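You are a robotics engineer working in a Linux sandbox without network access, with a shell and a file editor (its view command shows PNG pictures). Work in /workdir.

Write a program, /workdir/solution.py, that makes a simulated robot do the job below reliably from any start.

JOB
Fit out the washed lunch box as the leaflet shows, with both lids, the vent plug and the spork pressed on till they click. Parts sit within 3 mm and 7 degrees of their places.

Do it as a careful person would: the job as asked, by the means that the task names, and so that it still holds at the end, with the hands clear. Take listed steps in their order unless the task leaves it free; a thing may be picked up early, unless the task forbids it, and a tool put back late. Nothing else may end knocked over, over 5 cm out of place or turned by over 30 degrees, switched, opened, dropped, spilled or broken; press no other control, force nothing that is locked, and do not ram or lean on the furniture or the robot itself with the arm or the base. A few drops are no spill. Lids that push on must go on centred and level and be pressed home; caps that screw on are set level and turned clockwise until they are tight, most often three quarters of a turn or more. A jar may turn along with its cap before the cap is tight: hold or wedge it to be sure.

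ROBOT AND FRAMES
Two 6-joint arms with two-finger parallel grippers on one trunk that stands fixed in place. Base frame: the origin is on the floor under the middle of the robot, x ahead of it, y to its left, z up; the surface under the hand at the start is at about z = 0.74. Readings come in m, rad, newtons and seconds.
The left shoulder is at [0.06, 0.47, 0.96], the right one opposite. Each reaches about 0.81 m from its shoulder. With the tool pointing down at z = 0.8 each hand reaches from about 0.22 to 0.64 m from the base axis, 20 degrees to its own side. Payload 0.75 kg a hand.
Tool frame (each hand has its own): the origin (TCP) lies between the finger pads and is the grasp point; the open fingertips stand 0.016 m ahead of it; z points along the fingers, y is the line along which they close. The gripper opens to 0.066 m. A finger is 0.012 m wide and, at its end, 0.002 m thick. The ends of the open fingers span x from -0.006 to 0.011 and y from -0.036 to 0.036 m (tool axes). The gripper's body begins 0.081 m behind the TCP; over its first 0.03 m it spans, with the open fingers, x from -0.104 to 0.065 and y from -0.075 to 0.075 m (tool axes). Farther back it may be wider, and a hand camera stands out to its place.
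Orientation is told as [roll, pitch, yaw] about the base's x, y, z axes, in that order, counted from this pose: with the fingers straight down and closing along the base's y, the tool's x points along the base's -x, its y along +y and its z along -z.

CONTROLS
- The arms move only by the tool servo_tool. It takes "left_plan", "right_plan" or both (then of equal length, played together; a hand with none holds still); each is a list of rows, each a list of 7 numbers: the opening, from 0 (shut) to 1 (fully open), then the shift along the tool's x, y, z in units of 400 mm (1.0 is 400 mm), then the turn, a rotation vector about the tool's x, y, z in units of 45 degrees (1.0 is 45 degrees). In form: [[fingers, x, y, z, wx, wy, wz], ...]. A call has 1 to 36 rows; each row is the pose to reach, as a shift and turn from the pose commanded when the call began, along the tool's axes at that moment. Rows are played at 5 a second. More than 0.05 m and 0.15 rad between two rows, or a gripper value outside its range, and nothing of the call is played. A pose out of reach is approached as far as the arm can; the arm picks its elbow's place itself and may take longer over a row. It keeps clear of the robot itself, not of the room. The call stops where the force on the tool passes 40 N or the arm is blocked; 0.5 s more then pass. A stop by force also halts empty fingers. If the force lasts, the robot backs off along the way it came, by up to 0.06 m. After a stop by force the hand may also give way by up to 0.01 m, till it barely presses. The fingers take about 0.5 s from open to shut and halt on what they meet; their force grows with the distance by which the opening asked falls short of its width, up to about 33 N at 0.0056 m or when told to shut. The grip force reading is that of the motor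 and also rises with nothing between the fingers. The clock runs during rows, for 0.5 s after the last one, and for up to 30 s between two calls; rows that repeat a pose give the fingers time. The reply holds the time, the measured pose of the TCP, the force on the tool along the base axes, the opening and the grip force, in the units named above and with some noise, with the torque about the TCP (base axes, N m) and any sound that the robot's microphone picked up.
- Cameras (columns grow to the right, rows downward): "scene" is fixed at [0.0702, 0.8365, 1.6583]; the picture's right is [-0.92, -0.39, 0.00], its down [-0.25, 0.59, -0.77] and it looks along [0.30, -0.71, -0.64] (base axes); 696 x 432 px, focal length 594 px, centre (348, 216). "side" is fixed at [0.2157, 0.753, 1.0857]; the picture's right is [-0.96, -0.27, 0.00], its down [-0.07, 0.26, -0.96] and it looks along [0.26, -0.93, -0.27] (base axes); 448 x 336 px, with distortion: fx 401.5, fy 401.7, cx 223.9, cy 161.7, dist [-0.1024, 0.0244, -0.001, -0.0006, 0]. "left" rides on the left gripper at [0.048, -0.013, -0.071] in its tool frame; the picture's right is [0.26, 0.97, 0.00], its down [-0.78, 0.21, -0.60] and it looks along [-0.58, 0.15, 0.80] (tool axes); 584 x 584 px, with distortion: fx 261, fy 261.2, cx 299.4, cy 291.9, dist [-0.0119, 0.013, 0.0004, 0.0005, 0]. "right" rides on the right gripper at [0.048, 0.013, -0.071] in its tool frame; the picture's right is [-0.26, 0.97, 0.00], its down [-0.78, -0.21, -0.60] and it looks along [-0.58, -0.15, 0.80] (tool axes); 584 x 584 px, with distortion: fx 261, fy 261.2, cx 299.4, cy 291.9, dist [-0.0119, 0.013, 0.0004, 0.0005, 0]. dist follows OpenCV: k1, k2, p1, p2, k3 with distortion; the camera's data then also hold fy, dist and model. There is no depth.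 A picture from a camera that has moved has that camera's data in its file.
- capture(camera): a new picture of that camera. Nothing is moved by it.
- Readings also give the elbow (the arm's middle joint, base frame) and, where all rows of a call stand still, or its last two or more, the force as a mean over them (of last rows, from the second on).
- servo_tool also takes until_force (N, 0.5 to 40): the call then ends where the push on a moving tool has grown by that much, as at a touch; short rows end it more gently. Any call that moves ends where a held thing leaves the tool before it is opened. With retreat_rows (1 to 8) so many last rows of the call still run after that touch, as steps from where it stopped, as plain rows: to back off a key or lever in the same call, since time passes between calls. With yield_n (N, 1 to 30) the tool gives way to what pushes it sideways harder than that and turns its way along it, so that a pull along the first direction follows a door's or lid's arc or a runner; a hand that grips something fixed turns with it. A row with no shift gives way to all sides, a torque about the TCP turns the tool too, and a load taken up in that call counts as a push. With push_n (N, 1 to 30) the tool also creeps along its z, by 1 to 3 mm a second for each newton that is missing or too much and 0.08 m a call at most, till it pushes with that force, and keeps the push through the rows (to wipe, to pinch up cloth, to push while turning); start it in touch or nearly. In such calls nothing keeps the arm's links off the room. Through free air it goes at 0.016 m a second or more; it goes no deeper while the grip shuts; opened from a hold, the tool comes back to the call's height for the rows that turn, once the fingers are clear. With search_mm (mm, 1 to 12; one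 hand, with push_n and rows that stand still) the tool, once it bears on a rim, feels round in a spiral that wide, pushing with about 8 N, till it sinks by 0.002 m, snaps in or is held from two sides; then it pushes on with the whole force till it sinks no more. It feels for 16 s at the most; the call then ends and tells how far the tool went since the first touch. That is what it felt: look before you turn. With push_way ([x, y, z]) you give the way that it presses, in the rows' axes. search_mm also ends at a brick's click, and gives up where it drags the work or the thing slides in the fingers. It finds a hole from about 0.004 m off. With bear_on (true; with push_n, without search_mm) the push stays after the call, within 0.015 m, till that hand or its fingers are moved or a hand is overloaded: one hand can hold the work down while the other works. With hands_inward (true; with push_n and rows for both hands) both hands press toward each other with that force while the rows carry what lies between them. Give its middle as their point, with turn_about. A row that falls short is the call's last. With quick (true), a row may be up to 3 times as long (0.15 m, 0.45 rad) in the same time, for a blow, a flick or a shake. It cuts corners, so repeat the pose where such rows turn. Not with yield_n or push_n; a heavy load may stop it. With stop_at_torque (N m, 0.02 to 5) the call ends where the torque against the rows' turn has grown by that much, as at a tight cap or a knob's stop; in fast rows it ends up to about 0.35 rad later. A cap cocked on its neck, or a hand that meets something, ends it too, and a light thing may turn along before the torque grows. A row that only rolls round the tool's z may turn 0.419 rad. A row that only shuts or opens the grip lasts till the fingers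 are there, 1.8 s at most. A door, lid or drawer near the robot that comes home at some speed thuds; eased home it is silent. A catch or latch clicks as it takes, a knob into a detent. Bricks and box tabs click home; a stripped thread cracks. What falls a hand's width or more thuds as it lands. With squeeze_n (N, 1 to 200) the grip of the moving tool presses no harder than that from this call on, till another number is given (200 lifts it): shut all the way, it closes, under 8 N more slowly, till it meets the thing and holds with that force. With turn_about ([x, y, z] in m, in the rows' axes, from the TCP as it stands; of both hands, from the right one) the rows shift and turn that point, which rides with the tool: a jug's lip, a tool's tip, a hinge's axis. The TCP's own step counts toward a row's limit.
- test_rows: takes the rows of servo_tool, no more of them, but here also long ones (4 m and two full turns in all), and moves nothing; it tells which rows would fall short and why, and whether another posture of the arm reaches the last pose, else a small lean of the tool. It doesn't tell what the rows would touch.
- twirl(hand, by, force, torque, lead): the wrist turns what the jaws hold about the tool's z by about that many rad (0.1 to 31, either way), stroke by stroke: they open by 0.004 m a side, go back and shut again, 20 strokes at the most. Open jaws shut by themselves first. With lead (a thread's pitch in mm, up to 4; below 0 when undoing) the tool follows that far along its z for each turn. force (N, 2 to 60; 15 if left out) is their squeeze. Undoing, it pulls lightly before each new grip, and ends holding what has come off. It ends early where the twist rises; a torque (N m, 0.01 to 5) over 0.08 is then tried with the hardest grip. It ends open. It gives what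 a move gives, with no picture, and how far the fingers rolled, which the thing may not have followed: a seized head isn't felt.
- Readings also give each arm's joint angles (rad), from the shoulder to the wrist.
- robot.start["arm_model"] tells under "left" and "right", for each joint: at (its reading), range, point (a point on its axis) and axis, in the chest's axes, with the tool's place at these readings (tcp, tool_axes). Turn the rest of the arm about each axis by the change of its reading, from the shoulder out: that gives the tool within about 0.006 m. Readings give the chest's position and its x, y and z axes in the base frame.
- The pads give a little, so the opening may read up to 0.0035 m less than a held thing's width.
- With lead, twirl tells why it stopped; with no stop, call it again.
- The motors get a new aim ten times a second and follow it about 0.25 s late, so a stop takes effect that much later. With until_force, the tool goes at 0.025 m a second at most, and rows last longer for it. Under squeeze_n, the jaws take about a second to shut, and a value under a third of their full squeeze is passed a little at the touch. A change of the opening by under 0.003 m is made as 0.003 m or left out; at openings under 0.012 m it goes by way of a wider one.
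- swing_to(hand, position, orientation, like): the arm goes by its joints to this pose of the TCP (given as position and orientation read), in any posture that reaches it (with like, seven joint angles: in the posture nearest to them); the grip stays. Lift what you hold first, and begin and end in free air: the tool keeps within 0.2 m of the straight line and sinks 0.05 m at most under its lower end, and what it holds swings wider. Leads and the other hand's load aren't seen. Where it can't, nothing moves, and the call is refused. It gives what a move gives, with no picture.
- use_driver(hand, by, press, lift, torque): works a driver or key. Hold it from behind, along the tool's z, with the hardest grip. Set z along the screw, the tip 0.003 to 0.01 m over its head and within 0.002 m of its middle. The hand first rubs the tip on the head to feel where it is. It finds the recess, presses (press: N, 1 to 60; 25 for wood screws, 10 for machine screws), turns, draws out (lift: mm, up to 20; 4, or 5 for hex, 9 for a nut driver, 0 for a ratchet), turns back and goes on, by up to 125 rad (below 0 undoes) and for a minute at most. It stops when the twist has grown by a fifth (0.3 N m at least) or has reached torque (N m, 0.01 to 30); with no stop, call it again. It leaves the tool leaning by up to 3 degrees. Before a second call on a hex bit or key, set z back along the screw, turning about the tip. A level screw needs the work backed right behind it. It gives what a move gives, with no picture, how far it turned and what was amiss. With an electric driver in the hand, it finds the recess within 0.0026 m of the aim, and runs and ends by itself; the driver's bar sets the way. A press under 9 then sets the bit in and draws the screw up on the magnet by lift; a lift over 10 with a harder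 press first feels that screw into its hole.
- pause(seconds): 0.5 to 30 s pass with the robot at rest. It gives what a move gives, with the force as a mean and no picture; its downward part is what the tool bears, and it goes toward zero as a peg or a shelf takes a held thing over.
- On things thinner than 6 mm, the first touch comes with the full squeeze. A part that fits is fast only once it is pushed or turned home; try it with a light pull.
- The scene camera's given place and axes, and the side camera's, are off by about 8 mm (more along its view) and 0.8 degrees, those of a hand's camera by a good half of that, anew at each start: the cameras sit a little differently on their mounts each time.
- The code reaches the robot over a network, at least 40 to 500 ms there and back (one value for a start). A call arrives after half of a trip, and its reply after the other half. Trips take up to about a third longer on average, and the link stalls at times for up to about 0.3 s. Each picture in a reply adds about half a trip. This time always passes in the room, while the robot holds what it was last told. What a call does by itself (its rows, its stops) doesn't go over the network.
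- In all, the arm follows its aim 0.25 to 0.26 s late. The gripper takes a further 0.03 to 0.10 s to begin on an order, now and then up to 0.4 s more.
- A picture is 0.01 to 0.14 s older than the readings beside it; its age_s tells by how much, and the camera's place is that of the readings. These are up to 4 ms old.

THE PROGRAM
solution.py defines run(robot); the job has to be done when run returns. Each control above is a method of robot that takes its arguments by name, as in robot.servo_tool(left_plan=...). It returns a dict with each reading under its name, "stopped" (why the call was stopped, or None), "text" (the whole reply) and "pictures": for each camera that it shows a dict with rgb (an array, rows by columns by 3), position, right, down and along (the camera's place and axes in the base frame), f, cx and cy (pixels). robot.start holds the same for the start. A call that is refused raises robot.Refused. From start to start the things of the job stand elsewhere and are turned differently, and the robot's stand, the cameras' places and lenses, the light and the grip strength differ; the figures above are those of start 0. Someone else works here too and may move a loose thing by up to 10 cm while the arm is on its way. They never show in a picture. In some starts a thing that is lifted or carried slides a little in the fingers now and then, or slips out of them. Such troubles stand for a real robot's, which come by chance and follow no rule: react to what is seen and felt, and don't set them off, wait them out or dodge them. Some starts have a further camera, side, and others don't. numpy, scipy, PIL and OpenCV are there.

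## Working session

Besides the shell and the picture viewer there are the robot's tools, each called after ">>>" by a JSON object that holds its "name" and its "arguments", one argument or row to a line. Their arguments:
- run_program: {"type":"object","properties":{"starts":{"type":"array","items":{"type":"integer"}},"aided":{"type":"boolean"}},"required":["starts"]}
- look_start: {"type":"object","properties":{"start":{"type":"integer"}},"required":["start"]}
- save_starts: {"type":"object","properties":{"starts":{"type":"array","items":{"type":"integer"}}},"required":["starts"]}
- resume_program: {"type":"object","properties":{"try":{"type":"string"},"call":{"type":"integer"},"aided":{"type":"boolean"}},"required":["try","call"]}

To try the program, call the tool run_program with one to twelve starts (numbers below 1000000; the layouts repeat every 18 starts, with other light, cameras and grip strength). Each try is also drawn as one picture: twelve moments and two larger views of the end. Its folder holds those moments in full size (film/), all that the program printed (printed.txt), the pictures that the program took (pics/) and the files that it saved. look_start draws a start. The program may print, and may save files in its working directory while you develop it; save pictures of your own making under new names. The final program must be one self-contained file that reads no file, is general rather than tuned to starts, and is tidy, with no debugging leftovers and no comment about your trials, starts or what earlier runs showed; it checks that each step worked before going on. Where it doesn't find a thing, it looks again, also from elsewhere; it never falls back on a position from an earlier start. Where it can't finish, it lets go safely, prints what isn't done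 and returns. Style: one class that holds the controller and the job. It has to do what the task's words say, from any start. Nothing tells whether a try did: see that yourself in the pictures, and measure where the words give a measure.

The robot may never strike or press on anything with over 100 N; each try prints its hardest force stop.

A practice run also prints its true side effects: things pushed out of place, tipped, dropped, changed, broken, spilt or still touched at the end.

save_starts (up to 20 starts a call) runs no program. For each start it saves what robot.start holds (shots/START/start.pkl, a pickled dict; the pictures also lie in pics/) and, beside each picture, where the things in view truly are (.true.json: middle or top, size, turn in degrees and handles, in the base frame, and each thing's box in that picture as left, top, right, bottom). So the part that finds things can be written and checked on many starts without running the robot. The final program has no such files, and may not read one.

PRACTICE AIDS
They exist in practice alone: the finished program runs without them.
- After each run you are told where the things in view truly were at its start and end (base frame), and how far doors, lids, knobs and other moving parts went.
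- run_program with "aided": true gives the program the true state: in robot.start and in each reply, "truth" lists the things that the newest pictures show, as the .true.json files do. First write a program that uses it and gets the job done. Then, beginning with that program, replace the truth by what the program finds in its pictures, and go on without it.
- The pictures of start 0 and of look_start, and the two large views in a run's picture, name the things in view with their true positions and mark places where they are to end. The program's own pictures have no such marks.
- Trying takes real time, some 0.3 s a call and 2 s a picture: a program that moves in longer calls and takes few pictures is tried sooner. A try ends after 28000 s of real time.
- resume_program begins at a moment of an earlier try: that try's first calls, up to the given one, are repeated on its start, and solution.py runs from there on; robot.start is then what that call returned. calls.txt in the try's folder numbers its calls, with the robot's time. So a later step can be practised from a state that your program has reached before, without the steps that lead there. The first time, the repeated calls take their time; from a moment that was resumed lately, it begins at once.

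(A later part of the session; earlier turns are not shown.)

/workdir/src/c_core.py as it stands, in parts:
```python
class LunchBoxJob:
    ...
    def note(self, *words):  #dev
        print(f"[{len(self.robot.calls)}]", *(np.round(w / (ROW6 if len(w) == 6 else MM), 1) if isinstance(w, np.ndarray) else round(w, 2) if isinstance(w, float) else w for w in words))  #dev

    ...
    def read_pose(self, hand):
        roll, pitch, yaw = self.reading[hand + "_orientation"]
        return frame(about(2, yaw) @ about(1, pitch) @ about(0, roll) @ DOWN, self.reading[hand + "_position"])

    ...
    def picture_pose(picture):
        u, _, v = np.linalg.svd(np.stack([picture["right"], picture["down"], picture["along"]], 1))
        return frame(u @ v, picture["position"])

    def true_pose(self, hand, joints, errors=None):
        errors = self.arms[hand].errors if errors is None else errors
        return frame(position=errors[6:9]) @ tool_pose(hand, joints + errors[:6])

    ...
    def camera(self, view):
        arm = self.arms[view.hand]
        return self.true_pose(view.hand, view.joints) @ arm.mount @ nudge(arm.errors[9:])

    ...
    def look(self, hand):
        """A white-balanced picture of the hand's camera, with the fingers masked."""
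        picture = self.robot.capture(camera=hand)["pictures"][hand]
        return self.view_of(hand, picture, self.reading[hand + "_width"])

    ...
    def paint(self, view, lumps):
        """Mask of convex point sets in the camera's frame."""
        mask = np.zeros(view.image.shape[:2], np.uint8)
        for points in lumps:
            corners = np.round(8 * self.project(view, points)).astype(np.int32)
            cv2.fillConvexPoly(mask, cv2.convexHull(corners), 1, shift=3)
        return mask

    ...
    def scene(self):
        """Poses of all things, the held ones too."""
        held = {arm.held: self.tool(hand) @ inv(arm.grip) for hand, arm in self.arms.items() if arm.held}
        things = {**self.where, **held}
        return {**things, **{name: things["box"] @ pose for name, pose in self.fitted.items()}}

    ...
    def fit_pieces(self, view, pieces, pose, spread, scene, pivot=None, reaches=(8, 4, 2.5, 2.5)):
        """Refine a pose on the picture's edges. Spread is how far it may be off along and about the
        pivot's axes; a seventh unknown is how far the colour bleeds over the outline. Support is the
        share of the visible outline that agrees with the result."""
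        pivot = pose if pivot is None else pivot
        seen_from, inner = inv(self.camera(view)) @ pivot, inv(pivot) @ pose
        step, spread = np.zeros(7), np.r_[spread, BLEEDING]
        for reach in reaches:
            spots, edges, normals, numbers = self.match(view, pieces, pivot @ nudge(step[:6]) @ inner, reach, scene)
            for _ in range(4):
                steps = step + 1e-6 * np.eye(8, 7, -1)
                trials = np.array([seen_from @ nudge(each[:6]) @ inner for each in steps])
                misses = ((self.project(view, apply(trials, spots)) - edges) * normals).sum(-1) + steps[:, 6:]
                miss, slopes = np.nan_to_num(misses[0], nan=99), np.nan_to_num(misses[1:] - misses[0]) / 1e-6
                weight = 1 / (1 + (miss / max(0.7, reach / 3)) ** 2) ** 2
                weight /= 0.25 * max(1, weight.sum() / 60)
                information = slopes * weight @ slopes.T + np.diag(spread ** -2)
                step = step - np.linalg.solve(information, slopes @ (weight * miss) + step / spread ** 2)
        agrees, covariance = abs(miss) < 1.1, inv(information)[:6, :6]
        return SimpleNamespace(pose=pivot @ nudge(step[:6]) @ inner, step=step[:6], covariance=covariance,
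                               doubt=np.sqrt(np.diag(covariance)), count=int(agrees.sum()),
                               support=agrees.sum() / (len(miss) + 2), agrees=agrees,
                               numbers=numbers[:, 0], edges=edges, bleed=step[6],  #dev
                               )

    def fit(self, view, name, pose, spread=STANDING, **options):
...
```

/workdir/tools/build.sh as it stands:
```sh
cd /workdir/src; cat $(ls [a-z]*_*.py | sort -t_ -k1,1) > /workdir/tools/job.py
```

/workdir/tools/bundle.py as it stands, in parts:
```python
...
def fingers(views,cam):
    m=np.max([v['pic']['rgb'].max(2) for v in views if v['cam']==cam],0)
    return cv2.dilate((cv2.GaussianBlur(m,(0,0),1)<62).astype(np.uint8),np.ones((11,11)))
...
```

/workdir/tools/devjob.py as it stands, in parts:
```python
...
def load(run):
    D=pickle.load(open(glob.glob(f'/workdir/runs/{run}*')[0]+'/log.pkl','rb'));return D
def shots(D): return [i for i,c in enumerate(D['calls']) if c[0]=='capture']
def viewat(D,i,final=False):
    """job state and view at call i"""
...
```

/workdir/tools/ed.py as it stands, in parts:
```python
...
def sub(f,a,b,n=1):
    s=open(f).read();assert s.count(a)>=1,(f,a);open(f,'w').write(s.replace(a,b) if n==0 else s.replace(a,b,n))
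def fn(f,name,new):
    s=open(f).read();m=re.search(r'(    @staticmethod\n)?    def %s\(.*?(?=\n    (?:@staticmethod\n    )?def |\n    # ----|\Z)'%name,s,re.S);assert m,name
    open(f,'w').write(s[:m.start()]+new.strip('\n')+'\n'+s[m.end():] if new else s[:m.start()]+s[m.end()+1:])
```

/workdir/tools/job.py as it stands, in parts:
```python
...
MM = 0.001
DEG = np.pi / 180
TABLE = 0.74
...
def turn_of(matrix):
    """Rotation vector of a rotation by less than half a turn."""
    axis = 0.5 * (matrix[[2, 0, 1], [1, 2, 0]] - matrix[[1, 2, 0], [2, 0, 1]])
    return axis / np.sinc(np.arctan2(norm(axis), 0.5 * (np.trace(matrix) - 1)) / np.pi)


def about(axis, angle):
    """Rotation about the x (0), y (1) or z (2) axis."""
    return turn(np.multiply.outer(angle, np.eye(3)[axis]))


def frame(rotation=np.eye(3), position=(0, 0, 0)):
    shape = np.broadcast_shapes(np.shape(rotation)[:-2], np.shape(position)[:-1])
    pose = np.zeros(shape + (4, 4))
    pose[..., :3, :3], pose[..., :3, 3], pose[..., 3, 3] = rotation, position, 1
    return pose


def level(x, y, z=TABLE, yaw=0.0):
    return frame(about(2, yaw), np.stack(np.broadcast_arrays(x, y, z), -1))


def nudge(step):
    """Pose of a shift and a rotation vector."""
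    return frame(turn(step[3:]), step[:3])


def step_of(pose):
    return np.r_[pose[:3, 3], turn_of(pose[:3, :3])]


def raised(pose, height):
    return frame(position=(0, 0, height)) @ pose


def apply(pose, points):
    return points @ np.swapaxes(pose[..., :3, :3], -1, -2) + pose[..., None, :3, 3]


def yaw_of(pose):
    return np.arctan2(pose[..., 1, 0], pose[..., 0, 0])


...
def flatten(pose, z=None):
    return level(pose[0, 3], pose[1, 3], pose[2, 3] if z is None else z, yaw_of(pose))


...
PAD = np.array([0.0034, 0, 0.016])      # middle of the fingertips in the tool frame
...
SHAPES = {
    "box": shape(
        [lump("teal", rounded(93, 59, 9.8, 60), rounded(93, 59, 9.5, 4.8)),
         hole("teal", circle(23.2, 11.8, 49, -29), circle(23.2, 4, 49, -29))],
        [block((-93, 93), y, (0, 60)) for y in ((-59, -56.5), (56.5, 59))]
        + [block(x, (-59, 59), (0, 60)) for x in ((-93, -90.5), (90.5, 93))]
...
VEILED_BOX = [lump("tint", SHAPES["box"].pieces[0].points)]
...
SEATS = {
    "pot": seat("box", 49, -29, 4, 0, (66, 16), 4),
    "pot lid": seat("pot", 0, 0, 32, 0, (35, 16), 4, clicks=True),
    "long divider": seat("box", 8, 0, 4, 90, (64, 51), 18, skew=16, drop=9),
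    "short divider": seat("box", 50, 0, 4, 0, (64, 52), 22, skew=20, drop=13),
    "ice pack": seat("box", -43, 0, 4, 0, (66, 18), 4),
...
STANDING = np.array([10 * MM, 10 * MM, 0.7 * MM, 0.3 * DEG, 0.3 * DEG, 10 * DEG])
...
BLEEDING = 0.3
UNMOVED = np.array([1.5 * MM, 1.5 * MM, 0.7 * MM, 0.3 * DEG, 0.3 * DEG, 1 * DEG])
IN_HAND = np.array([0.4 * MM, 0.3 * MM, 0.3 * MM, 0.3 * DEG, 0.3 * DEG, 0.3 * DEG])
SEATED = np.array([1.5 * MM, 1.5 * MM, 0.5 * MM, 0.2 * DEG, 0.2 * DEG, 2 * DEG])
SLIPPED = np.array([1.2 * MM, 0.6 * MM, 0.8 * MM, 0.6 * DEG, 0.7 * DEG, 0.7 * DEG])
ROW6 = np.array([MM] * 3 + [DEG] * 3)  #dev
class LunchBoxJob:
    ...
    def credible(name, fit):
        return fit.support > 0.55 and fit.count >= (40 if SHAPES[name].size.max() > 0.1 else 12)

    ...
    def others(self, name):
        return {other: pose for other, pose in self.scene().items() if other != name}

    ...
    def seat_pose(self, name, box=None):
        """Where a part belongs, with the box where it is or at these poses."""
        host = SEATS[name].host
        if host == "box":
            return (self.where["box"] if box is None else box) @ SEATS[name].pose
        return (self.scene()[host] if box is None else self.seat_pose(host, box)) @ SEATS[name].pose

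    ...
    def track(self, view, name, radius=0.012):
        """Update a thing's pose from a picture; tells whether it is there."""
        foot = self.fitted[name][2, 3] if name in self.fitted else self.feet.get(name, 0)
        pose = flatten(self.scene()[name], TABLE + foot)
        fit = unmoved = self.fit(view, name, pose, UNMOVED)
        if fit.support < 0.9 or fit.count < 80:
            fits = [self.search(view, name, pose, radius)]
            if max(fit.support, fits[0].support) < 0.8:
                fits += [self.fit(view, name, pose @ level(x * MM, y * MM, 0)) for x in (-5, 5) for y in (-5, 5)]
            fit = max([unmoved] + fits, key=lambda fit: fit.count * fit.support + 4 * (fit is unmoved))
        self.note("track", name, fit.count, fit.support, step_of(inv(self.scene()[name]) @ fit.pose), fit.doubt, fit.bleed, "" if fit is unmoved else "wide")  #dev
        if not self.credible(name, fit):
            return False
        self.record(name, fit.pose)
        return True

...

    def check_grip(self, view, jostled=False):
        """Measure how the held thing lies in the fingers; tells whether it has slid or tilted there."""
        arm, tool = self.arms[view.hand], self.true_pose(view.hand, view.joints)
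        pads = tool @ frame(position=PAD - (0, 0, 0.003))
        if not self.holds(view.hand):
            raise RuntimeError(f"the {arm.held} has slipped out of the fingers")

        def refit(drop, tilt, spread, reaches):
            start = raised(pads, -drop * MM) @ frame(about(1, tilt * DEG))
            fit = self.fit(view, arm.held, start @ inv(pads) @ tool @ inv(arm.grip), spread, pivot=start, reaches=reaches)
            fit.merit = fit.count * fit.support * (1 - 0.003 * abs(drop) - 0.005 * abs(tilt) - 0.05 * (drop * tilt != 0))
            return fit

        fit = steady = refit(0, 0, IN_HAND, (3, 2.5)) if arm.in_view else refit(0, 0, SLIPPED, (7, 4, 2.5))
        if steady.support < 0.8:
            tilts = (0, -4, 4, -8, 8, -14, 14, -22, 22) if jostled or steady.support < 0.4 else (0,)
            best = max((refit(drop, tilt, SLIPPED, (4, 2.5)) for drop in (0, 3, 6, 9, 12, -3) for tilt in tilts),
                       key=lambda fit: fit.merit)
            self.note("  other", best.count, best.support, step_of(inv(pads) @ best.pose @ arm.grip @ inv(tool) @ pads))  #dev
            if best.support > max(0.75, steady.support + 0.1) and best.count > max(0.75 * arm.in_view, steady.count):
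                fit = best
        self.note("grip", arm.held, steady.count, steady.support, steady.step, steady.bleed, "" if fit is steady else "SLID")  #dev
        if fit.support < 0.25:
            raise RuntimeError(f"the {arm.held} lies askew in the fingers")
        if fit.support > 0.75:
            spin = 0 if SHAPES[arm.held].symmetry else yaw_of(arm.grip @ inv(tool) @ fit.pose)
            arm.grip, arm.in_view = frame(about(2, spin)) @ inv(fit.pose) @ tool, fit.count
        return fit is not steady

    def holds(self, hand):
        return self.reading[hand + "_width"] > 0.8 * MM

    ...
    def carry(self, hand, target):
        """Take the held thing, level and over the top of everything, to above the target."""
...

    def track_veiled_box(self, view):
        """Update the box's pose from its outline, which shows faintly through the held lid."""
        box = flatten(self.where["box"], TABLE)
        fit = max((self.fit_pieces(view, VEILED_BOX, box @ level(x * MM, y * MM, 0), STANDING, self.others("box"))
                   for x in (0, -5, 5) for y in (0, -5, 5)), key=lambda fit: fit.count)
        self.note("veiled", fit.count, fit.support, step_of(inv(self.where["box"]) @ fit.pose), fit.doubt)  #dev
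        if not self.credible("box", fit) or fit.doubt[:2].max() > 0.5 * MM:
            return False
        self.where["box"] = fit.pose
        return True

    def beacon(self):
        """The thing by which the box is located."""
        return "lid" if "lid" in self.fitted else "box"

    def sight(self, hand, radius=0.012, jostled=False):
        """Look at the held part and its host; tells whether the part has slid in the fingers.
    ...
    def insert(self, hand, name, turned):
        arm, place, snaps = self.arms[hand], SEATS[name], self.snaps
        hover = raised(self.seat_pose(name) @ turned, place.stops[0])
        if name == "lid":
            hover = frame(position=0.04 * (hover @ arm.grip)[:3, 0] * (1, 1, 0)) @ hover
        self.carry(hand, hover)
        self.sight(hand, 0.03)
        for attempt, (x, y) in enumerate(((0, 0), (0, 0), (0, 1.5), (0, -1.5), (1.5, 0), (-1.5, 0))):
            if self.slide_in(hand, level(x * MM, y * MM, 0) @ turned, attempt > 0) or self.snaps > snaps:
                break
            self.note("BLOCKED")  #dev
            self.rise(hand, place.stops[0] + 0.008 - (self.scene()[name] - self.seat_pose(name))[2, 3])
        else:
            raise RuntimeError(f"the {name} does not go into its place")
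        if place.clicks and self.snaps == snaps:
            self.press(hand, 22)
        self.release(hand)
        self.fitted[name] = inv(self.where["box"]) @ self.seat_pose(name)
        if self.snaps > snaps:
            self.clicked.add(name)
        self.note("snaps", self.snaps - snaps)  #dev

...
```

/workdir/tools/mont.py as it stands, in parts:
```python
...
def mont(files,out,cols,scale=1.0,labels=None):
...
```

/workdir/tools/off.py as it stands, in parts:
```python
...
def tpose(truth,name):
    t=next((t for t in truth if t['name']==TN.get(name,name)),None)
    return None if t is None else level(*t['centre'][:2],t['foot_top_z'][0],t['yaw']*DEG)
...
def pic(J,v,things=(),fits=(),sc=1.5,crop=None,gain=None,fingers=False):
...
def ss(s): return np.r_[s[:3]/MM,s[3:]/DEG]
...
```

View /workdir/view/a.png

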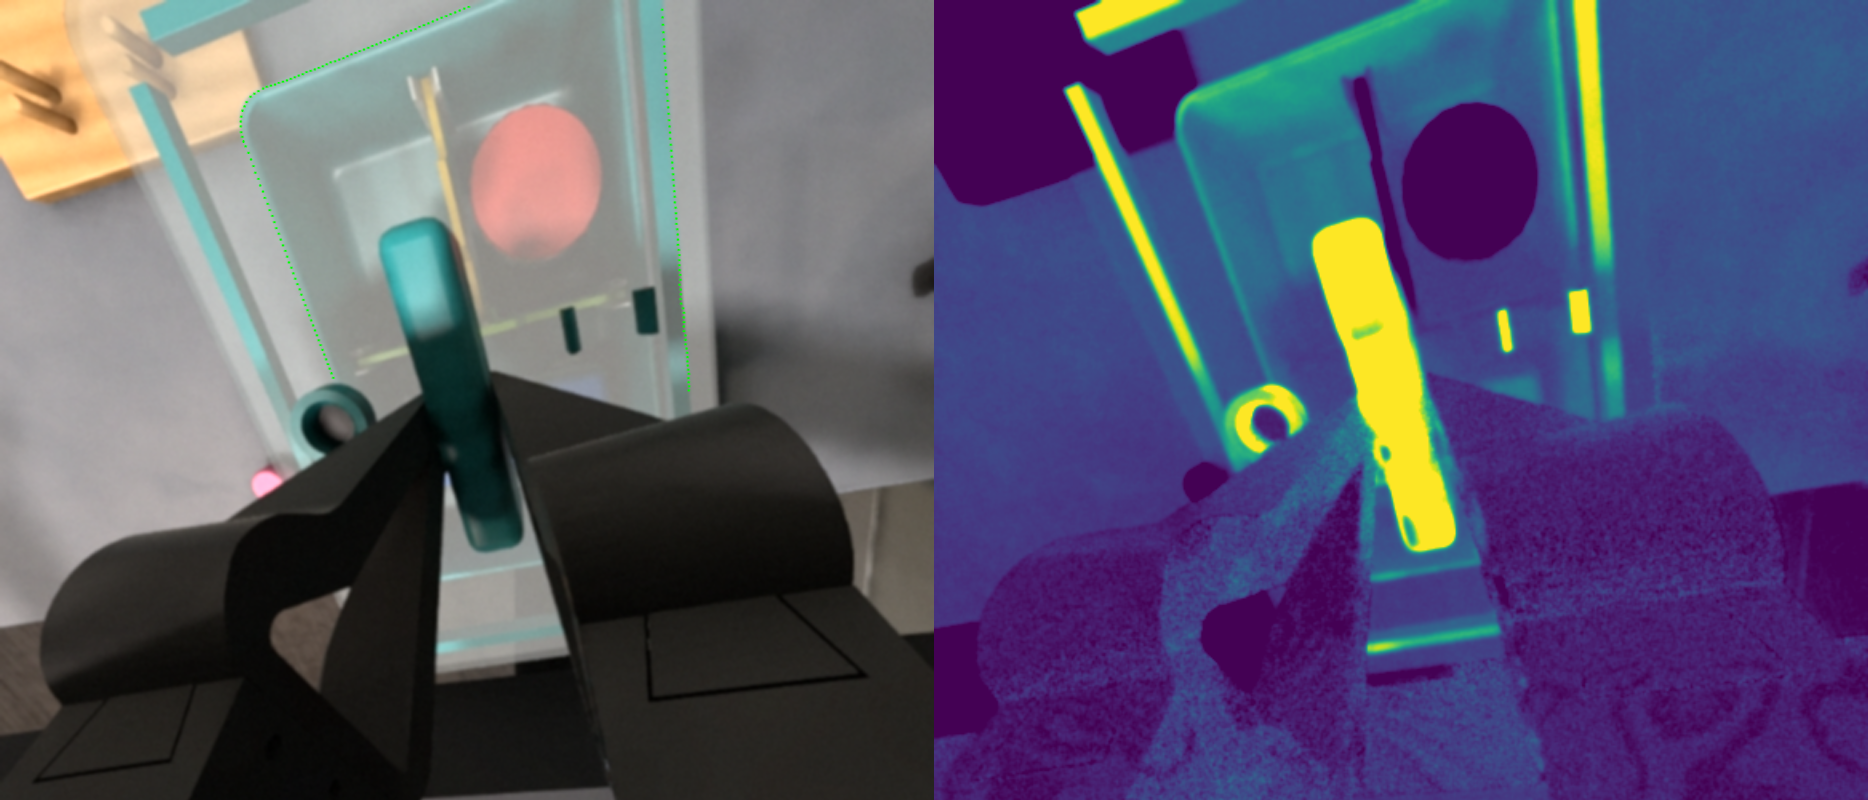

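```bash
cd /workdir/tools; cat ed.py; cat > /tmp/e1.py <<'E'
from ed import *
sub('c_core','''                step = step - np.linalg.solve(information, slopes @ (weight * miss) + step / spread ** 2)
''','''                step = step - np.linalg.solve(information, slopes @ (weight * miss) + step / spread ** 2)
                step[6] = np.clip(step[6], -2.5 * BLEEDING, 2.5 * BLEEDING)
''')
sub('c_core','''        agrees, covariance = abs(miss) < 1.1, inv(information)[:6, :6]
        return SimpleNamespace(pose=pivot @ nudge(step[:6]) @ inner, step=step[:6], covariance=covariance,
                               doubt=np.sqrt(np.diag(covariance)), count=int(agrees.sum()),
                               support=agrees.sum() / (len(miss) + 2), agrees=agrees,
                               numbers=numbers[:, 0], edges=edges, bleed=step[6],  #dev
                               )
''','''        count, covariance = int((abs(miss) < 1.1).sum()), inv(information)[:6, :6]
        fit = SimpleNamespace(pose=pivot @ nudge(step[:6]) @ inner, covariance=covariance,
                              doubt=np.sqrt(np.diag(covariance)), count=count, support=count / (len(miss) + 2))
        fit.merit = count * fit.support - 0.25 * np.sum((step / spread) ** 2)
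        vars(fit).update(step=step[:6], agrees=abs(miss) < 1.1, numbers=numbers[:, 0], edges=edges, bleed=step[6])  #dev
        return fit
''')
fn('f_hand','check_grip','''    def check_grip(self, view, jostled=False):
        """Measure how the held thing lies in the fingers; tells whether it has slid or tilted there."""
        arm, tool = self.arms[view.hand], self.true_pose(view.hand, view.joints)
        pads, believed, fresh = tool @ frame(position=PAD - (0, 0, 0.003)), tool @ inv(arm.grip), not arm.in_view
        if not self.holds(view.hand):
            raise RuntimeError(f"the {arm.held} has slipped out of the fingers")

        def refit(drop, tilt, spread, reaches):
            start = raised(pads, -drop * MM) @ frame(about(1, tilt * DEG))
            fit = self.fit(view, arm.held, start @ inv(pads) @ believed, spread, pivot=start, reaches=reaches)
            fit.merit = fit.count * fit.support * (1 - 0.003 * abs(drop) - 0.005 * abs(tilt) - 0.05 * (drop * tilt != 0))
            return fit

        fit = steady = refit(0, 0, PICKED, (7, 4, 2.5)) if fresh else refit(0, 0, IN_HAND, (3, 2.5))
        if steady.support < 0.8:
            tilts = (0, -4, 4, -8, 8, -14, 14, -22, 22) if jostled or steady.support < 0.4 else (0,)
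            best = max((refit(drop, tilt, PICKED if fresh else SLIPPED, (4, 2.5))
                        for drop in (0, 3, 6, 9, 12, -3) for tilt in tilts), key=lambda fit: fit.merit)
            slip = step_of(inv(pads) @ best.pose @ inv(believed) @ pads)
            self.note("  other", best.count, best.support, slip)  #dev
            if (best.support > max(0.7, steady.support + 0.1) and best.count > max(0.75 * arm.in_view, steady.count)
                    and (fresh or norm(slip[:3]) > 2.5 * MM or abs(slip[4]) > 3 * DEG)):
                fit = best
        self.note("grip", arm.held, steady.count, steady.support, steady.step, steady.bleed, "" if fit is steady else "SLID")  #dev
        if fit.support < 0.25:
            raise RuntimeError(f"the {arm.held} lies askew in the fingers")
        if fit.support > 0.7 and (fresh or fit is not steady):
            spin = 0 if SHAPES[arm.held].symmetry else yaw_of(inv(believed) @ fit.pose)
            arm.grip, arm.in_view = frame(about(2, spin)) @ inv(fit.pose) @ tool, fit.count
        return fit is not steady
''')
sub('b2_const','SLIPPED = np.array([1.2 * MM, 0.6 * MM, 0.8 * MM, 0.6 * DEG, 0.7 * DEG, 0.7 * DEG])','''PICKED = np.array([1.2 * MM, 0.6 * MM, 0.8 * MM, 0.6 * DEG, 0.7 * DEG, 0.7 * DEG])
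SLIPPED = np.array([1.0 * MM, 0.3 * MM, 1.0 * MM, 0.1 * DEG, 0.7 * DEG, 0.1 * DEG])''')
fn('f_hand','track_veiled_box','''    def track_veiled_box(self, view, afresh):
        """Update the box's pose from its outline, which shows faintly through the held lid."""
        seen_from, box = inv(self.camera(view)) @ self.scene()["lid"], flatten(self.where["box"], TABLE)
        opaque = self.paint(view, [apply(seen_from, piece.points) for piece in SHAPES["lid"].pieces])
        view.fingers = view.fingers | cv2.dilate(opaque, np.ones((21, 21), np.uint8))
        shifts = (0, -5 * MM, 5 * MM) if afresh else (0,)
        fit = max((self.fit_pieces(view, VEILED_BOX, box @ level(x, y, 0), STANDING if afresh else UNMOVED,
                                   self.others("box"), reaches=(8 if afresh else 4, 4, 2.5))
                   for x in shifts for y in shifts), key=lambda fit: fit.merit)
        self.note("veiled", fit.count, fit.support, step_of(inv(self.where["box"]) @ fit.pose), fit.doubt, fit.bleed)  #dev
        if not self.credible("box", fit) or fit.doubt[:2].max() > 0.6 * MM:
            return False
        self.where["box"] = fit.pose
        return True
''')
fn('f_hand','sight','''    def sight(self, hand, afresh=False, jostled=False):
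        """Look at the held part and its host; tells whether the part has slid in the fingers.
        Close to its place the part may hide the host."""
        view, name = self.look(hand), self.arms[hand].held
        slid, host = self.check_grip(view, jostled), self.beacon()
        close = (self.scene()[name] - self.seat_pose(name))[2, 3] < SEATS[name].stops[0] - 0.008
        if name == "lid":
            seen = close or self.track_veiled_box(view, afresh) or not afresh
        else:
            seen = self.track(view, host, 0.03 if afresh else 0.012) or close
        if not seen:
            raise RuntimeError(f"the {host} is not where it was")
        return slid
''')
sub('f_hand','''        hover = raised(self.seat_pose(name) @ turned, place.stops[0])
        if name == "lid":
            hover = frame(position=0.04 * (hover @ arm.grip)[:3, 0] * (1, 1, 0)) @ hover
        self.carry(hand, hover)
        self.sight(hand, 0.03)
        for attempt, (x, y) in enumerate(((0, 0), (0, 0), (0, 1.5), (0, -1.5), (1.5, 0), (-1.5, 0))):
''','''        for attempt, (x, y) in enumerate(((0, 0), (0, 0), (0, 1.5), (0, -1.5), (1.5, 0), (-1.5, 0))):
            if not attempt or name == "lid":
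                hover = raised(self.seat_pose(name) @ turned, place.stops[0])
                aside = 0.04 * (hover @ arm.grip)[:3, 0] * (1, 1, 0) * (name == "lid")
                self.carry(hand, frame(position=aside) @ hover)
                self.sight(hand, afresh=True, jostled=attempt > 0)
''')
sub('f_hand','''key=lambda fit: fit.count * fit.support + 4 * (fit is unmoved))''','''key=lambda fit: fit.merit + 4 * (fit is unmoved))''')
E
PYTHONPATH=. python /tmp/e1.py && sh build.sh && cat > v2.py <<'E'
from devjob import *
for run in sys.argv[1:]:
    D=load(run);print(run)
    for i in shots(D):
        st=pickle.loads(D['calls'][i][3]);h=D['calls'][i][1]['camera']
        if st['arms'][h].held!='lid': continue
        J,v,tr=viewat(D,i);J.robot=SimpleNamespace(calls=[0]*(i+1))
        d=inv(J.where['box'])@J.scene()['lid']
        if norm(d[:2,3])>.06 or d[2,3]<.09: continue
        t=next((t for t in tr if t['name']=='lunch box lid'),None);B=tpose(tr,'box')
        J.track_veiled_box(v,norm(d[:2,3])>.02)
        if t and B is not None: print('     err',apply(inv(J.where['box'])@J.scene()['lid'],np.array([[0,0,.017]]))[0]/MM-apply(inv(B),np.array([t['centre']]))[0]/MM,'aside',round(norm(d[:2,3])/MM))
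E
python v2.py 021_start0 021_start2 021_start5 021_start8 | cut -c1-150 | head -90
```

```text
import re,os
os.chdir('/workdir/src')
def sub(f,a,b,n=1):
    s=open(f).read();assert s.count(a)>=1,(f,a);open(f,'w').write(s.replace(a,b) if n==0 else s.replace(a,b,n))
def fn(f,name,new):
    s=open(f).read();m=re.search(r'(    @staticmethod\n)?    def %s\(.*?(?=\n    (?:@staticmethod\n    )?def |\n    # ----|\Z)'%name,s,re.S);assert m,name
    open(f,'w').write(s[:m.start()]+new.strip('\n')+'\n'+s[m.end():] if new else s[:m.start()]+s[m.end()+1:])Traceback (most recent call last):
  File "/tmp/e1.py", line 2, in <module>
    sub('c_core','''                step = step - np.linalg.solve(information, slopes @ (weight * miss) + step / spread ** 2)
    ~~~^^^^^^^^^^^^^^^^^^^^^^^^^^^^^^^^^^^^^^^^^^^^^^^^^^^^^^^^^^^^^^^^^^^^^^^^^^^^^^^^^^^^^^^^^^^^^^^^^^^^^^^^^^^^^^^^^^^^^^
    ''','''                step = step - np.linalg.solve(information, slopes @ (weight * miss) + step / spread ** 2)
    ^^^^^^^^^^^^^^^^^^^^^^^^^^^^^^^^^^^^^^^^^^^^^^^^^^^^^^^^^^^^^^^^^^^^^^^^^^^^^^^^^^^^^^^^^^^^^^^^^^^^^^^^^^^^^^^^
                    step[6] = np.clip(step[6], -2.5 * BLEEDING, 2.5 * BLEEDING)
                    ^^^^^^^^^^^^^^^^^^^^^^^^^^^^^^^^^^^^^^^^^^^^^^^^^^^^^^^^^^^
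    ''')
    ^^^^
  File "/workdir/tools/ed.py", line 4, in sub
    s=open(f).read();assert s.count(a)>=1,(f,a);open(f,'w').write(s.replace(a,b) if n==0 else s.replace(a,b,n))
      ~~~~^^^
FileNotFoundError: [Errno 2] No such file or directory: 'c_core'
python3.13: can't open file '/workdir/tools/v2.py': [Errno 2] No such file or directory
```

```bash
cd /workdir/tools; sed -i 's/^def sub(f,a,b,n=1):/def sub(f,a,b,n=1):\n    f=f if f.endswith(".py") else f+".py"/; s/^def fn(f,name,new):/def fn(f,name,new):\n    f=f if f.endswith(".py") else f+".py"/' ed.py
cat > v2.py <<'E'
from devjob import *
for run in sys.argv[1:]:
    D=load(run);print(run)
    for i in shots(D):
        st=pickle.loads(D['calls'][i][3]);h=D['calls'][i][1]['camera']
        if st['arms'][h].held!='lid': continue
        J,v,tr=viewat(D,i);J.robot=SimpleNamespace(calls=[0]*(i+1))
        d=inv(J.where['box'])@J.scene()['lid']
        if norm(d[:2,3])>.06 or d[2,3]<.09: continue
        t=next((t for t in tr if t['name']=='lunch box lid'),None);B=tpose(tr,'box');o=[];J.note=lambda *w:o.extend(w)
        ok=J.track_veiled_box(v,norm(d[:2,3])>.02)
        if t and B is not None: print(i+1,ok,o[1],round(o[2],2),ss(o[3]),o[4][:2]/MM,'err',apply(inv(J.where['box'])@J.scene()['lid'],np.array([[0,0,.017]]))[0]/MM-apply(inv(B),np.array([t['centre']]))[0]/MM,'aside',round(norm(d[:2,3])/MM))
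E
PYTHONPATH=. python /tmp/e1.py && sh build.sh && python v2.py 021_start0 021_start2 021_start5 021_start8 | cut -c1-150 | head -70
```

```text
021_start0
436 True 145 0.87 [-6.1  1.  -0.1 -0.   0.1  0. ] [0.2 0.2] err [ 1.9 -0.3  0.7] aside 39
441 False 50 0.75 [ 0.   0.2 -0.3  0.   0.1  0.2] [1.5 0.2] err [ 1.2 -0.2  0.1] aside 1
021_start2
472 True 160 0.82 [-1.3  1.3 -1.   0.1  0.6  0.3] [0.1 0.2] err [-1.3 -0.8  0.4] aside 42
476 False 92 0.92 [ 0.  -0.4 -0.4  0.1 -0.3 -0. ] [1.5 0.2] err [-0.6 -0.8  0.3] aside 1
483 True 155 0.79 [-0.2  0.3  0.2  0.1  0.6 -0.1] [0.1 0.2] err [-0.7  0.4  6.5] aside 43
487 False 92 0.94 [-0.  -0.1 -0.6  0.1 -0.4  0.1] [1.5 0.2] err [-1.2 -0.2 -0.2] aside 0
494 True 152 0.84 [-0.3  0.9  0.9 -0.   0.7 -0.1] [0.1 0.2] err [-1.4 -0.5  3.9] aside 42
497 False 93 0.94 [ 0.  -0.7 -1.1  0.  -0.6  0. ] [1.5 0.2] err [-1.9 -0.6  0.3] aside 1
504 True 191 0.98 [ 0.2  0.5 -0.   0.1  0.5 -0.1] [0.1 0.2] err [-1.2 -0.4  3.9] aside 40
510 False 95 0.93 [ 0.  -0.5 -0.5  0.  -0.3  0.1] [1.5 0.2] err [-1.3 -0.7  0.4] aside 1
021_start5
429 True 110 0.83 [-0.9 -0.7 -1.2 -0.1  0.3 -0.7] [0.2 0.2] err [-0.8 -3.1  2.3] aside 33
435 True 164 0.98 [ 1.7  3.7 -6.5 -0.6  0.8 -0.2] [0.2 0.1] err [ 0.2 -2.9  0.9] aside 2
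438 True 156 0.98 [ 0.   0.1 -0.2 -0.2 -0.1 -0.1] [0.2 0.1] err [ 0.6 -3.1  0.7] aside 1
444 False 0 0.0 [-0.2 -0.  -8.7 -0.3  1.  -0. ] [1.5 1.5] err [ 7.7  4.6 -7.9] aside 2
448 True 149 0.96 [ 0.   0.1  0.  -0.2 -0.1 -0.2] [0.2 0.1] err [ 0.7 -2.9  0.9] aside 1
456 True 105 0.83 [-0.3  0.2 -1.5 -0.1  0.3 -0.6] [0.2 0.2] err [-0.7 -3.4  6.2] aside 36
462 True 164 0.99 [ 1.2  3.4 -6.  -0.7  0.8 -0.3] [0.2 0.1] err [ 0.4 -3.1  0.9] aside 1
466 True 144 0.89 [-0.1 -0.   0.   0.1  0.3  0.2] [0.2 0.1] err [ 0.9 -2.8  1.6] aside 1
471 False 0 0.0 [-0.2  0.  -7.9  0.   1.2  0. ] [1.5 1.5] err [ 7.6  3.6 -6.6] aside 2
476 True 157 0.96 [-0.1 -0.3 -0.2 -0.1  0.1  0. ] [0.2 0.1] err [ 1.4 -1.9  1.2] aside 1
488 True 154 0.96 [ 0.2  0.4  0.2 -0.  -0.  -0.1] [0.2 0.1] err [ 0.6 -2.6  0.9] aside 1
494 False 0 0.0 [-0.2 -0.1 -8.9 -0.4  1.  -0. ] [1.5 1.5] err [ 7.   3.9 -8.1] aside 2
497 True 158 0.98 [-0.2  0.2 -0.1  0.   0.1 -0. ] [0.2 0.1] err [ 0.1 -2.4  1.6] aside 1
021_start8
461 True 167 0.91 [-1.3  0.1  0.2  0.2  0.3 -0.4] [0.1 0.2] err [-0.9 -0.5  0.7] aside 42
466 False 80 0.78 [ 0.   0.1 -0.4 -0.  -0.4  0.1] [1.5 0.2] err [-0.3  0.1  0.8] aside 0
470 False 39 0.38 [-0.  -0.2 -0.2 -0.   0.1 -0.1] [1.5 0.2] err [-65.1  -0.7   0.6] aside 1
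```

```bash
cd /workdir/tools; grep -n -E "grip lid|track lid|closed" ../runs/021_start5/full.txt | awk -F'[][]' '$2>410 && $2<480' | cut -c1-140; cat > v3.py <<'E'
from devjob import *
D=load(sys.argv[1]);ims=[]
for i in map(int,sys.argv[2:]):
    J,v,tr=viewat(D,i-1);J.robot=SimpleNamespace(calls=[0]*i);h=v.hand
    print(ss(step_of(inv(HANDLING['lid'].grips[J.arms[h].choice])@J.arms[h].grip)))
    ims.append(pic(J,v,things=[('lid',J.scene()['lid']),(VEILED_BOX,J.where['box'])],sc=1.6,crop=(0,0,584,500)))
mont(ims,'../view/a.png',2)
E
python v3.py 021_start5 476 481
```

```text
362:[414] track lid 639 0.93 [ 0.8  0.9  0.6 -0.1 -0.2 -0. ] [0.1 0.1 0.2 0.2 0.2 0.1] -0.02 
365:[418] track lid 557 0.88 [-0.8  0.9  0.1  0.2 -0.2 -0.1] [0.1 0.1 0.1 0.1 0.1 0.1] -0.15 
373:[425] closed 13.2 [-0.6  0.  -1.6] -0.65 33.3
374:[427] grip lid 361 0.89 [ 1.   0.3 -0.1 -0.3  0.2 -0.1] -0.21 
375:[429] grip lid 343 0.85 [-0.   0.   0.   0.1 -0.   0. ] -0.23 
381:[435] grip lid 353 0.88 [-0. -0. -0. -0.  0.  0.] -0.22 
386:[438] grip lid 356 0.89 [-0. -0.  0. -0.  0.  0.] -0.23 
393:[444] grip lid 358 0.89 [ 0.  0. -0.  0. -0. -0.] -0.23 
399:[448] grip lid 361 0.9 [ 0. -0. -0.  0. -0. -0.] -0.23 
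406:[456] grip lid 303 0.72 [-0.7  0.1  3.1  0.3 -0.4 -0. ] -0.2 SLID
411:[462] grip lid 383 0.89 [-0. -0.  0. -0.  0.  0.] -0.22 
417:[466] grip lid 376 0.89 [-0. -0. -0. -0.  0.  0.] -0.23 
423:[471] grip lid 382 0.89 [ 0.  0.  0.  0. -0. -0.] -0.22 
429:[476] grip lid 381 0.89 [-0. -0. -0. -0.  0. -0.] -0.23 
[-0.8 -0.2 -5.2  0.1 -0.5  0.1]
[-0.8 -0.2 -5.2  0.1 -0.5  0.1]
```

View /workdir/view/a.png

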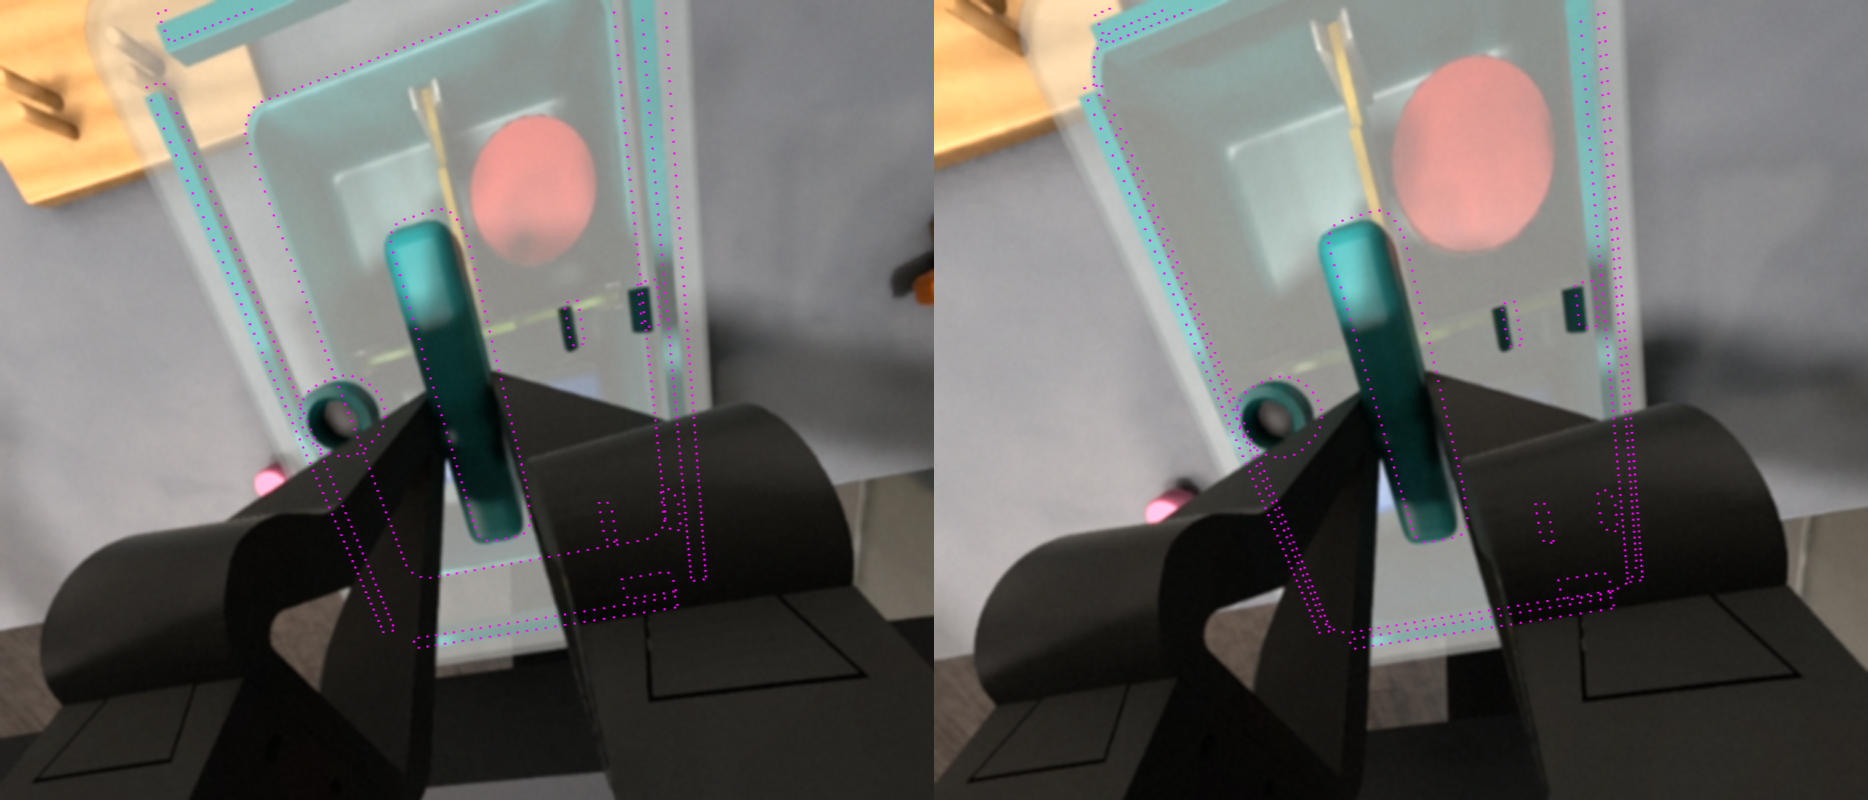

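```bash
cd /workdir/tools; cat > v4.py <<'E'
from devjob import *
for run in sys.argv[1:]:
    D=load(run);out=[]
    for i in shots(D):
        n,kw,rec,st=D['calls'][i];h=kw['camera'];st=pickle.loads(st)
        J=LunchBoxJob(SimpleNamespace(start=D['start']));vars(J).update(st)
        a=J.read_pose(h);b=J.picture_pose(rec['pictures'][h])@inv(J.arms[h].mount)
        out.append(np.r_[i+1,(b-a)[:3,3]/MM,turn_of(b[:3,:3]@a[:3,:3].T)/DEG])
    out=np.array(out);d=norm(out[:,1:4],axis=1);print(run,len(d),np.percentile(d,[50,75,90,100]),list(rec.keys()) if run==sys.argv[1] else '')
    print(out[d>.8][-12:])
E
python v4.py 021_start5 021_start0 021_start2
```

```text
021_start5 118 [1.6 2.1 2.5 3.1] ['stopped', 'text', 'taken', 'truth', 'pictures']
[[517.   -0.8   2.4  -0.5  -0.   -0.   -0.1]
 [525.   -0.8   2.1  -0.4  -0.   -0.   -0.1]
 [533.    1.1   0.5  -0.3   0.1  -0.    0. ]
 [543.    1.5   0.    0.   -0.    0.    0. ]
 [545.    2.2  -0.3  -0.2  -0.    0.   -0. ]
 [549.    1.8  -0.3   0.1   0.   -0.1   0. ]
 [556.    1.6  -0.2   0.1   0.   -0.    0. ]
 [563.    1.8  -0.3   0.2   0.1  -0.    0. ]
 [570.    2.1  -0.3   0.5  -0.1  -0.    0. ]
 [574.    0.9   0.3  -0.4  -0.    0.   -0.1]
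 [578.   -1.6   0.1  -0.3   0.   -0.   -0. ]
 [587.   -1.3   0.2  -0.2   0.   -0.1  -0. ]]
021_start0 112 [0.7 1.1 1.4 1.9] 
[[482.    0.1  -1.4  -0.2   0.1  -0.1  -0. ]
 [486.    0.2  -1.1  -0.2   0.   -0.   -0. ]
 [489.    0.   -1.4  -0.3   0.   -0.   -0. ]
 [497.    0.   -1.4  -0.5   0.   -0.1   0. ]
 [506.    0.   -1.    0.2   0.1  -0.1  -0. ]
 [513.   -0.4  -1.    0.2   0.   -0.1   0. ]
 [525.   -0.1  -0.8   0.5   0.   -0.1   0. ]
 [528.    1.    0.3  -0.1   0.    0.    0. ]
 [532.    0.9   0.1   0.2  -0.   -0.   -0. ]
 [536.    1.    0.2  -0.2  -0.1   0.1  -0. ]
 [542.    1.7   0.7  -0.5   0.3  -0.    0.1]
 [551.    1.1   0.4   0.5   0.   -0.1  -0. ]]
021_start2 95 [0.8 1.4 1.7 3. ] 
[[357.   -1.5  -0.6   0.3   0.   -0.1   0.1]
 [360.   -0.8  -0.5  -0.2   0.1   0.    0. ]
 [364.   -1.   -0.4  -0.    0.   -0.   -0. ]
 [372.   -1.3  -0.7  -0.    0.   -0.    0. ]
 [426.   -1.2  -0.7   0.1   0.   -0.   -0. ]
 [431.   -1.2  -0.7   0.3  -0.   -0.    0. ]
 [437.   -1.1  -0.8   0.3   0.   -0.   -0. ]
 [441.   -1.5  -0.7   0.2  -0.    0.   -0. ]
 [449.   -1.4  -0.7   0.1  -0.    0.   -0.1]
 [453.   -0.8  -0.5   0.1   0.1  -0.1   0. ]
 [480.   -0.9  -0.7  -0.2   0.1  -0.    0. ]
 [491.   -1.1  -0.1  -1.8   0.3   0.2  -0.1]]
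```

```bash
cd /workdir/tools; cat > v4.py <<'E'
from devjob import *
for run in sys.argv[1:]:
    D=load(run);out={h:[] for h in HANDS}
    for i in shots(D):
        n,kw,rec,st=D['calls'][i];h=kw['camera'];st=pickle.loads(st)
        J=LunchBoxJob(SimpleNamespace(start=D['start']));vars(J).update(st)
        a=J.read_pose(h);b=J.picture_pose(rec['pictures'][h])@inv(J.arms[h].mount)
        out[h].append(ss(step_of(inv(a)@b)))
    for h in HANDS: print(run,h,len(out[h]),'median',np.round(np.median(out[h],0),2).tolist(),'sd',np.round(np.std(out[h],0),2).tolist(),'mount',np.round(J.arms[h].mount[:3,3]/MM,2).tolist())
print({k:v for k,v in rec['pictures'][h].items() if k!='rgb'}, rec['text'][:600],rec['taken'])
print({k:v for k,v in D['start']['pictures'][h].items() if k!='rgb'},D['start'][h+'_position'],D['start'][h+'_orientation'])
print(J.reading[h+'_position'],J.reading[h+'_orientation'])
E
python v4.py 021_start5 021_start0 021_start2 021_start1 021_start8 020_start0
```

```text
021_start5 left 66 median [-0.28, 1.29, -0.05, -0.02, -0.0, -0.01] sd [0.64, 0.79, 0.37, 0.05, 0.05, 0.05] mount [45.27, -13.26, -67.5]
021_start5 right 52 median [-0.89, -0.84, 0.31, -0.05, 0.0, 0.06] sd [0.61, 0.89, 0.19, 0.05, 0.04, 0.04] mount [48.57, 13.99, -70.89]
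021_start0 left 72 median [0.03, -0.15, 0.0, 0.01, 0.04, 0.01] sd [0.48, 0.55, 0.23, 0.05, 0.04, 0.04] mount [48.8, -12.46, -70.55]
021_start0 right 40 median [0.71, 0.06, 0.01, 0.04, -0.02, -0.0] sd [0.47, 0.47, 0.26, 0.05, 0.06, 0.05] mount [47.29, 12.11, -70.71]
021_start2 left 54 median [-0.19, -0.86, -0.07, -0.05, 0.01, 0.02] sd [0.61, 0.76, 0.36, 0.05, 0.06, 0.03] mount [49.38, -12.17, -70.56]
021_start2 right 41 median [0.57, -0.03, 0.17, -0.02, -0.03, 0.02] sd [0.54, 0.39, 0.18, 0.04, 0.05, 0.04] mount [47.27, 11.96, -70.68]
021_start1 left 127 median [-0.08, 0.04, -0.11, -0.04, -0.03, -0.05] sd [0.41, 0.42, 0.2, 0.04, 0.04, 0.04] mount [47.91, -11.57, -70.5]
021_start1 right 28 median [0.3, 0.32, -0.07, 0.08, -0.04, 0.01] sd [0.62, 0.48, 0.28, 0.08, 0.06, 0.04] mount [48.07, 11.95, -70.76]
021_start8 left 73 median [0.9, -0.61, -0.22, 0.1, -0.04, -0.02] sd [0.8, 0.87, 0.4, 0.07, 0.06, 0.04] mount [48.09, -11.51, -70.2]
021_start8 right 34 median [0.28, 0.57, -0.01, -0.04, -0.05, -0.05] sd [0.67, 0.67, 0.23, 0.06, 0.07, 0.04] mount [48.25, 11.54, -70.7]
020_start0 left 80 median [-0.01, -0.1, 0.06, 0.0, 0.04, 0.02] sd [0.53, 0.61, 0.29, 0.06, 0.05, 0.08] mount [48.8, -12.46, -70.55]
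020_start0 right 21 median [0.55, 0.07, 0.06, 0.04, -0.05, -0.01] sd [0.42, 0.45, 0.14, 0.05, 0.04, 0.04] mount [47.29, 12.11, -70.71]Traceback (most recent call last):
  File "/workdir/tools/v4.py", line 10, in <module>
    print({k:v for k,v in rec['pictures'][h].items() if k!='rgb'}, rec['text'][:600],rec['taken'])
                          ~~~~~~~~~~~~~~~^^^
KeyError: 'right'
```

```bash
cd /workdir/tools; cat > v4.py <<'E'
from devjob import *
np.set_printoptions(precision=2)
for run in sys.argv[1:]:
    D=load(run);out={h:[] for h in HANDS}
    for i in shots(D):
        n,kw,rec,st=D['calls'][i];h=kw['camera'];st=pickle.loads(st)
        J=LunchBoxJob(SimpleNamespace(start=D['start']));vars(J).update(st)
        out[h].append((J.read_pose(h),J.picture_pose(rec['pictures'][h]),i+1))
    for h in HANDS:
        A=np.vstack([np.c_[a[:3,:3],np.eye(3)] for a,b,_ in out[h]]);y=np.concatenate([(b-a)[:3,3] for a,b,_ in out[h]])/MM
        x=np.linalg.lstsq(A,y,rcond=None)[0];r=(y-A@x).reshape(-1,3)
        print(run,h,'mount',x[:3],'base',x[3:],'res',r.std(0),'max',abs(r).max(), [out[h][k][2] for k in np.flatnonzero(abs(r).max(1)>.6)][:8])
h=kw['camera']
print({k:v for k,v in rec['pictures'][h].items() if k!='rgb'}, rec['text'][:300],rec['taken'])
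print(J.reading['text'][:900])
E
python v4.py 021_start5 021_start0 021_start2 021_start1 021_start8
```

```text
021_start5 left mount [ 46.16 -12.2  -68.12] base [ 0.77 -1.17 -0.48] res [0.19 0.18 0.32] max 1.4612672802230975 [231, 253, 372]
021_start5 right mount [ 48.    12.7  -70.71] base [-0.43  1.   -0.18] res [0.15 0.17 0.17] max 0.5031998794793751 []
021_start0 left mount [ 48.07 -12.74 -71.03] base [-0.81  0.32 -0.45] res [0.2  0.18 0.21] max 0.6618758862622087 [156]
021_start0 right mount [ 48.07  12.73 -70.72] base [ 0.55 -0.43 -0.04] res [0.2  0.16 0.25] max 0.6827190611799168 [39]
021_start2 left mount [ 48.06 -12.67 -70.77] base [-1.13  0.68 -0.5 ] res [0.17 0.18 0.26] max 1.4572879396930034 [491]
021_start2 right mount [ 48.02  12.68 -70.52] base [ 0.63 -0.73  0.06] res [0.18 0.18 0.17] max 0.4571328252730851 []
021_start1 left mount [ 48.07 -12.73 -70.93] base [ 0.02  1.09 -0.52] res [0.16 0.2  0.2 ] max 0.8931865364807976 [96, 464]
021_start1 right mount [ 48.02  12.66 -70.77] base [-0.16 -0.88 -0.04] res [0.19 0.16 0.23] max 0.4987480899909471 []
021_start8 left mount [ 48.1  -12.75 -71.05] base [ 0.14  1.33 -0.76] res [0.14 0.19 0.27] max 1.4509345045888935 [284]
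021_start8 right mount [ 48.01  12.73 -71.22] base [-0.28 -1.05 -0.64] res [0.2  0.17 0.17] max 0.41070533936103715 []
{'position': array([0.31, 0.03, 0.9 ]), 'right': array([-0.56,  0.82,  0.04]), 'down': array([0.68, 0.44, 0.58]), 'along': array([ 0.46,  0.36, -0.81]), 'f': 261.0, 'cx': 299.4, 'cy': 291.9, 'fy': 261.2, 'dist': array([-0.01,  0.01,  0.  ,  0.  ,  0.  ]), 'model': 'radial', 'age_s': 0.102} taken 
time: 785.6
left_position: [0.3508, 0.0624, 0.8241]
left_orientation: [0.035, 0.028, 0.342]
left_wrist_force: [-0.1, -0.3, 0.4]
left_moment: [0.07, 0.03, 0.01]
left_width: 0.0188
left_gripper_force: 0.1
left_joint angles: [0.944, 0.696, 0.0, 1.318, 0.019, 1.171, 1.278]
left_elbow: [0.2, 0.2771, 1.1519]
right_position: [0.3542, -0.4685, 1.0227]
right_orientation: [0.019, 0.014, -0.04]
right_wrist_force: [0.6, 0.1, -2.1]
right_moment: [0.01, -0.02, 0.0]
right_width: 0.0132
right_gripper_force: 32.8
right_joint angles: [-0.009, -0.195, 0.0, 1.913, 0.021, 1.438, 0.026]
right_elbow: [0.0602, -0.47, 1.2661]
left joints allow a turn about the tool's z of: [4.189, -1.745]
chest position: [-0.0001, -0.0, 0.9602]
chest axes: [[1.0, 0.0, 0.0], [0.0, 1.0, 0.0], [0.0, 0.0, 1.0]]
```

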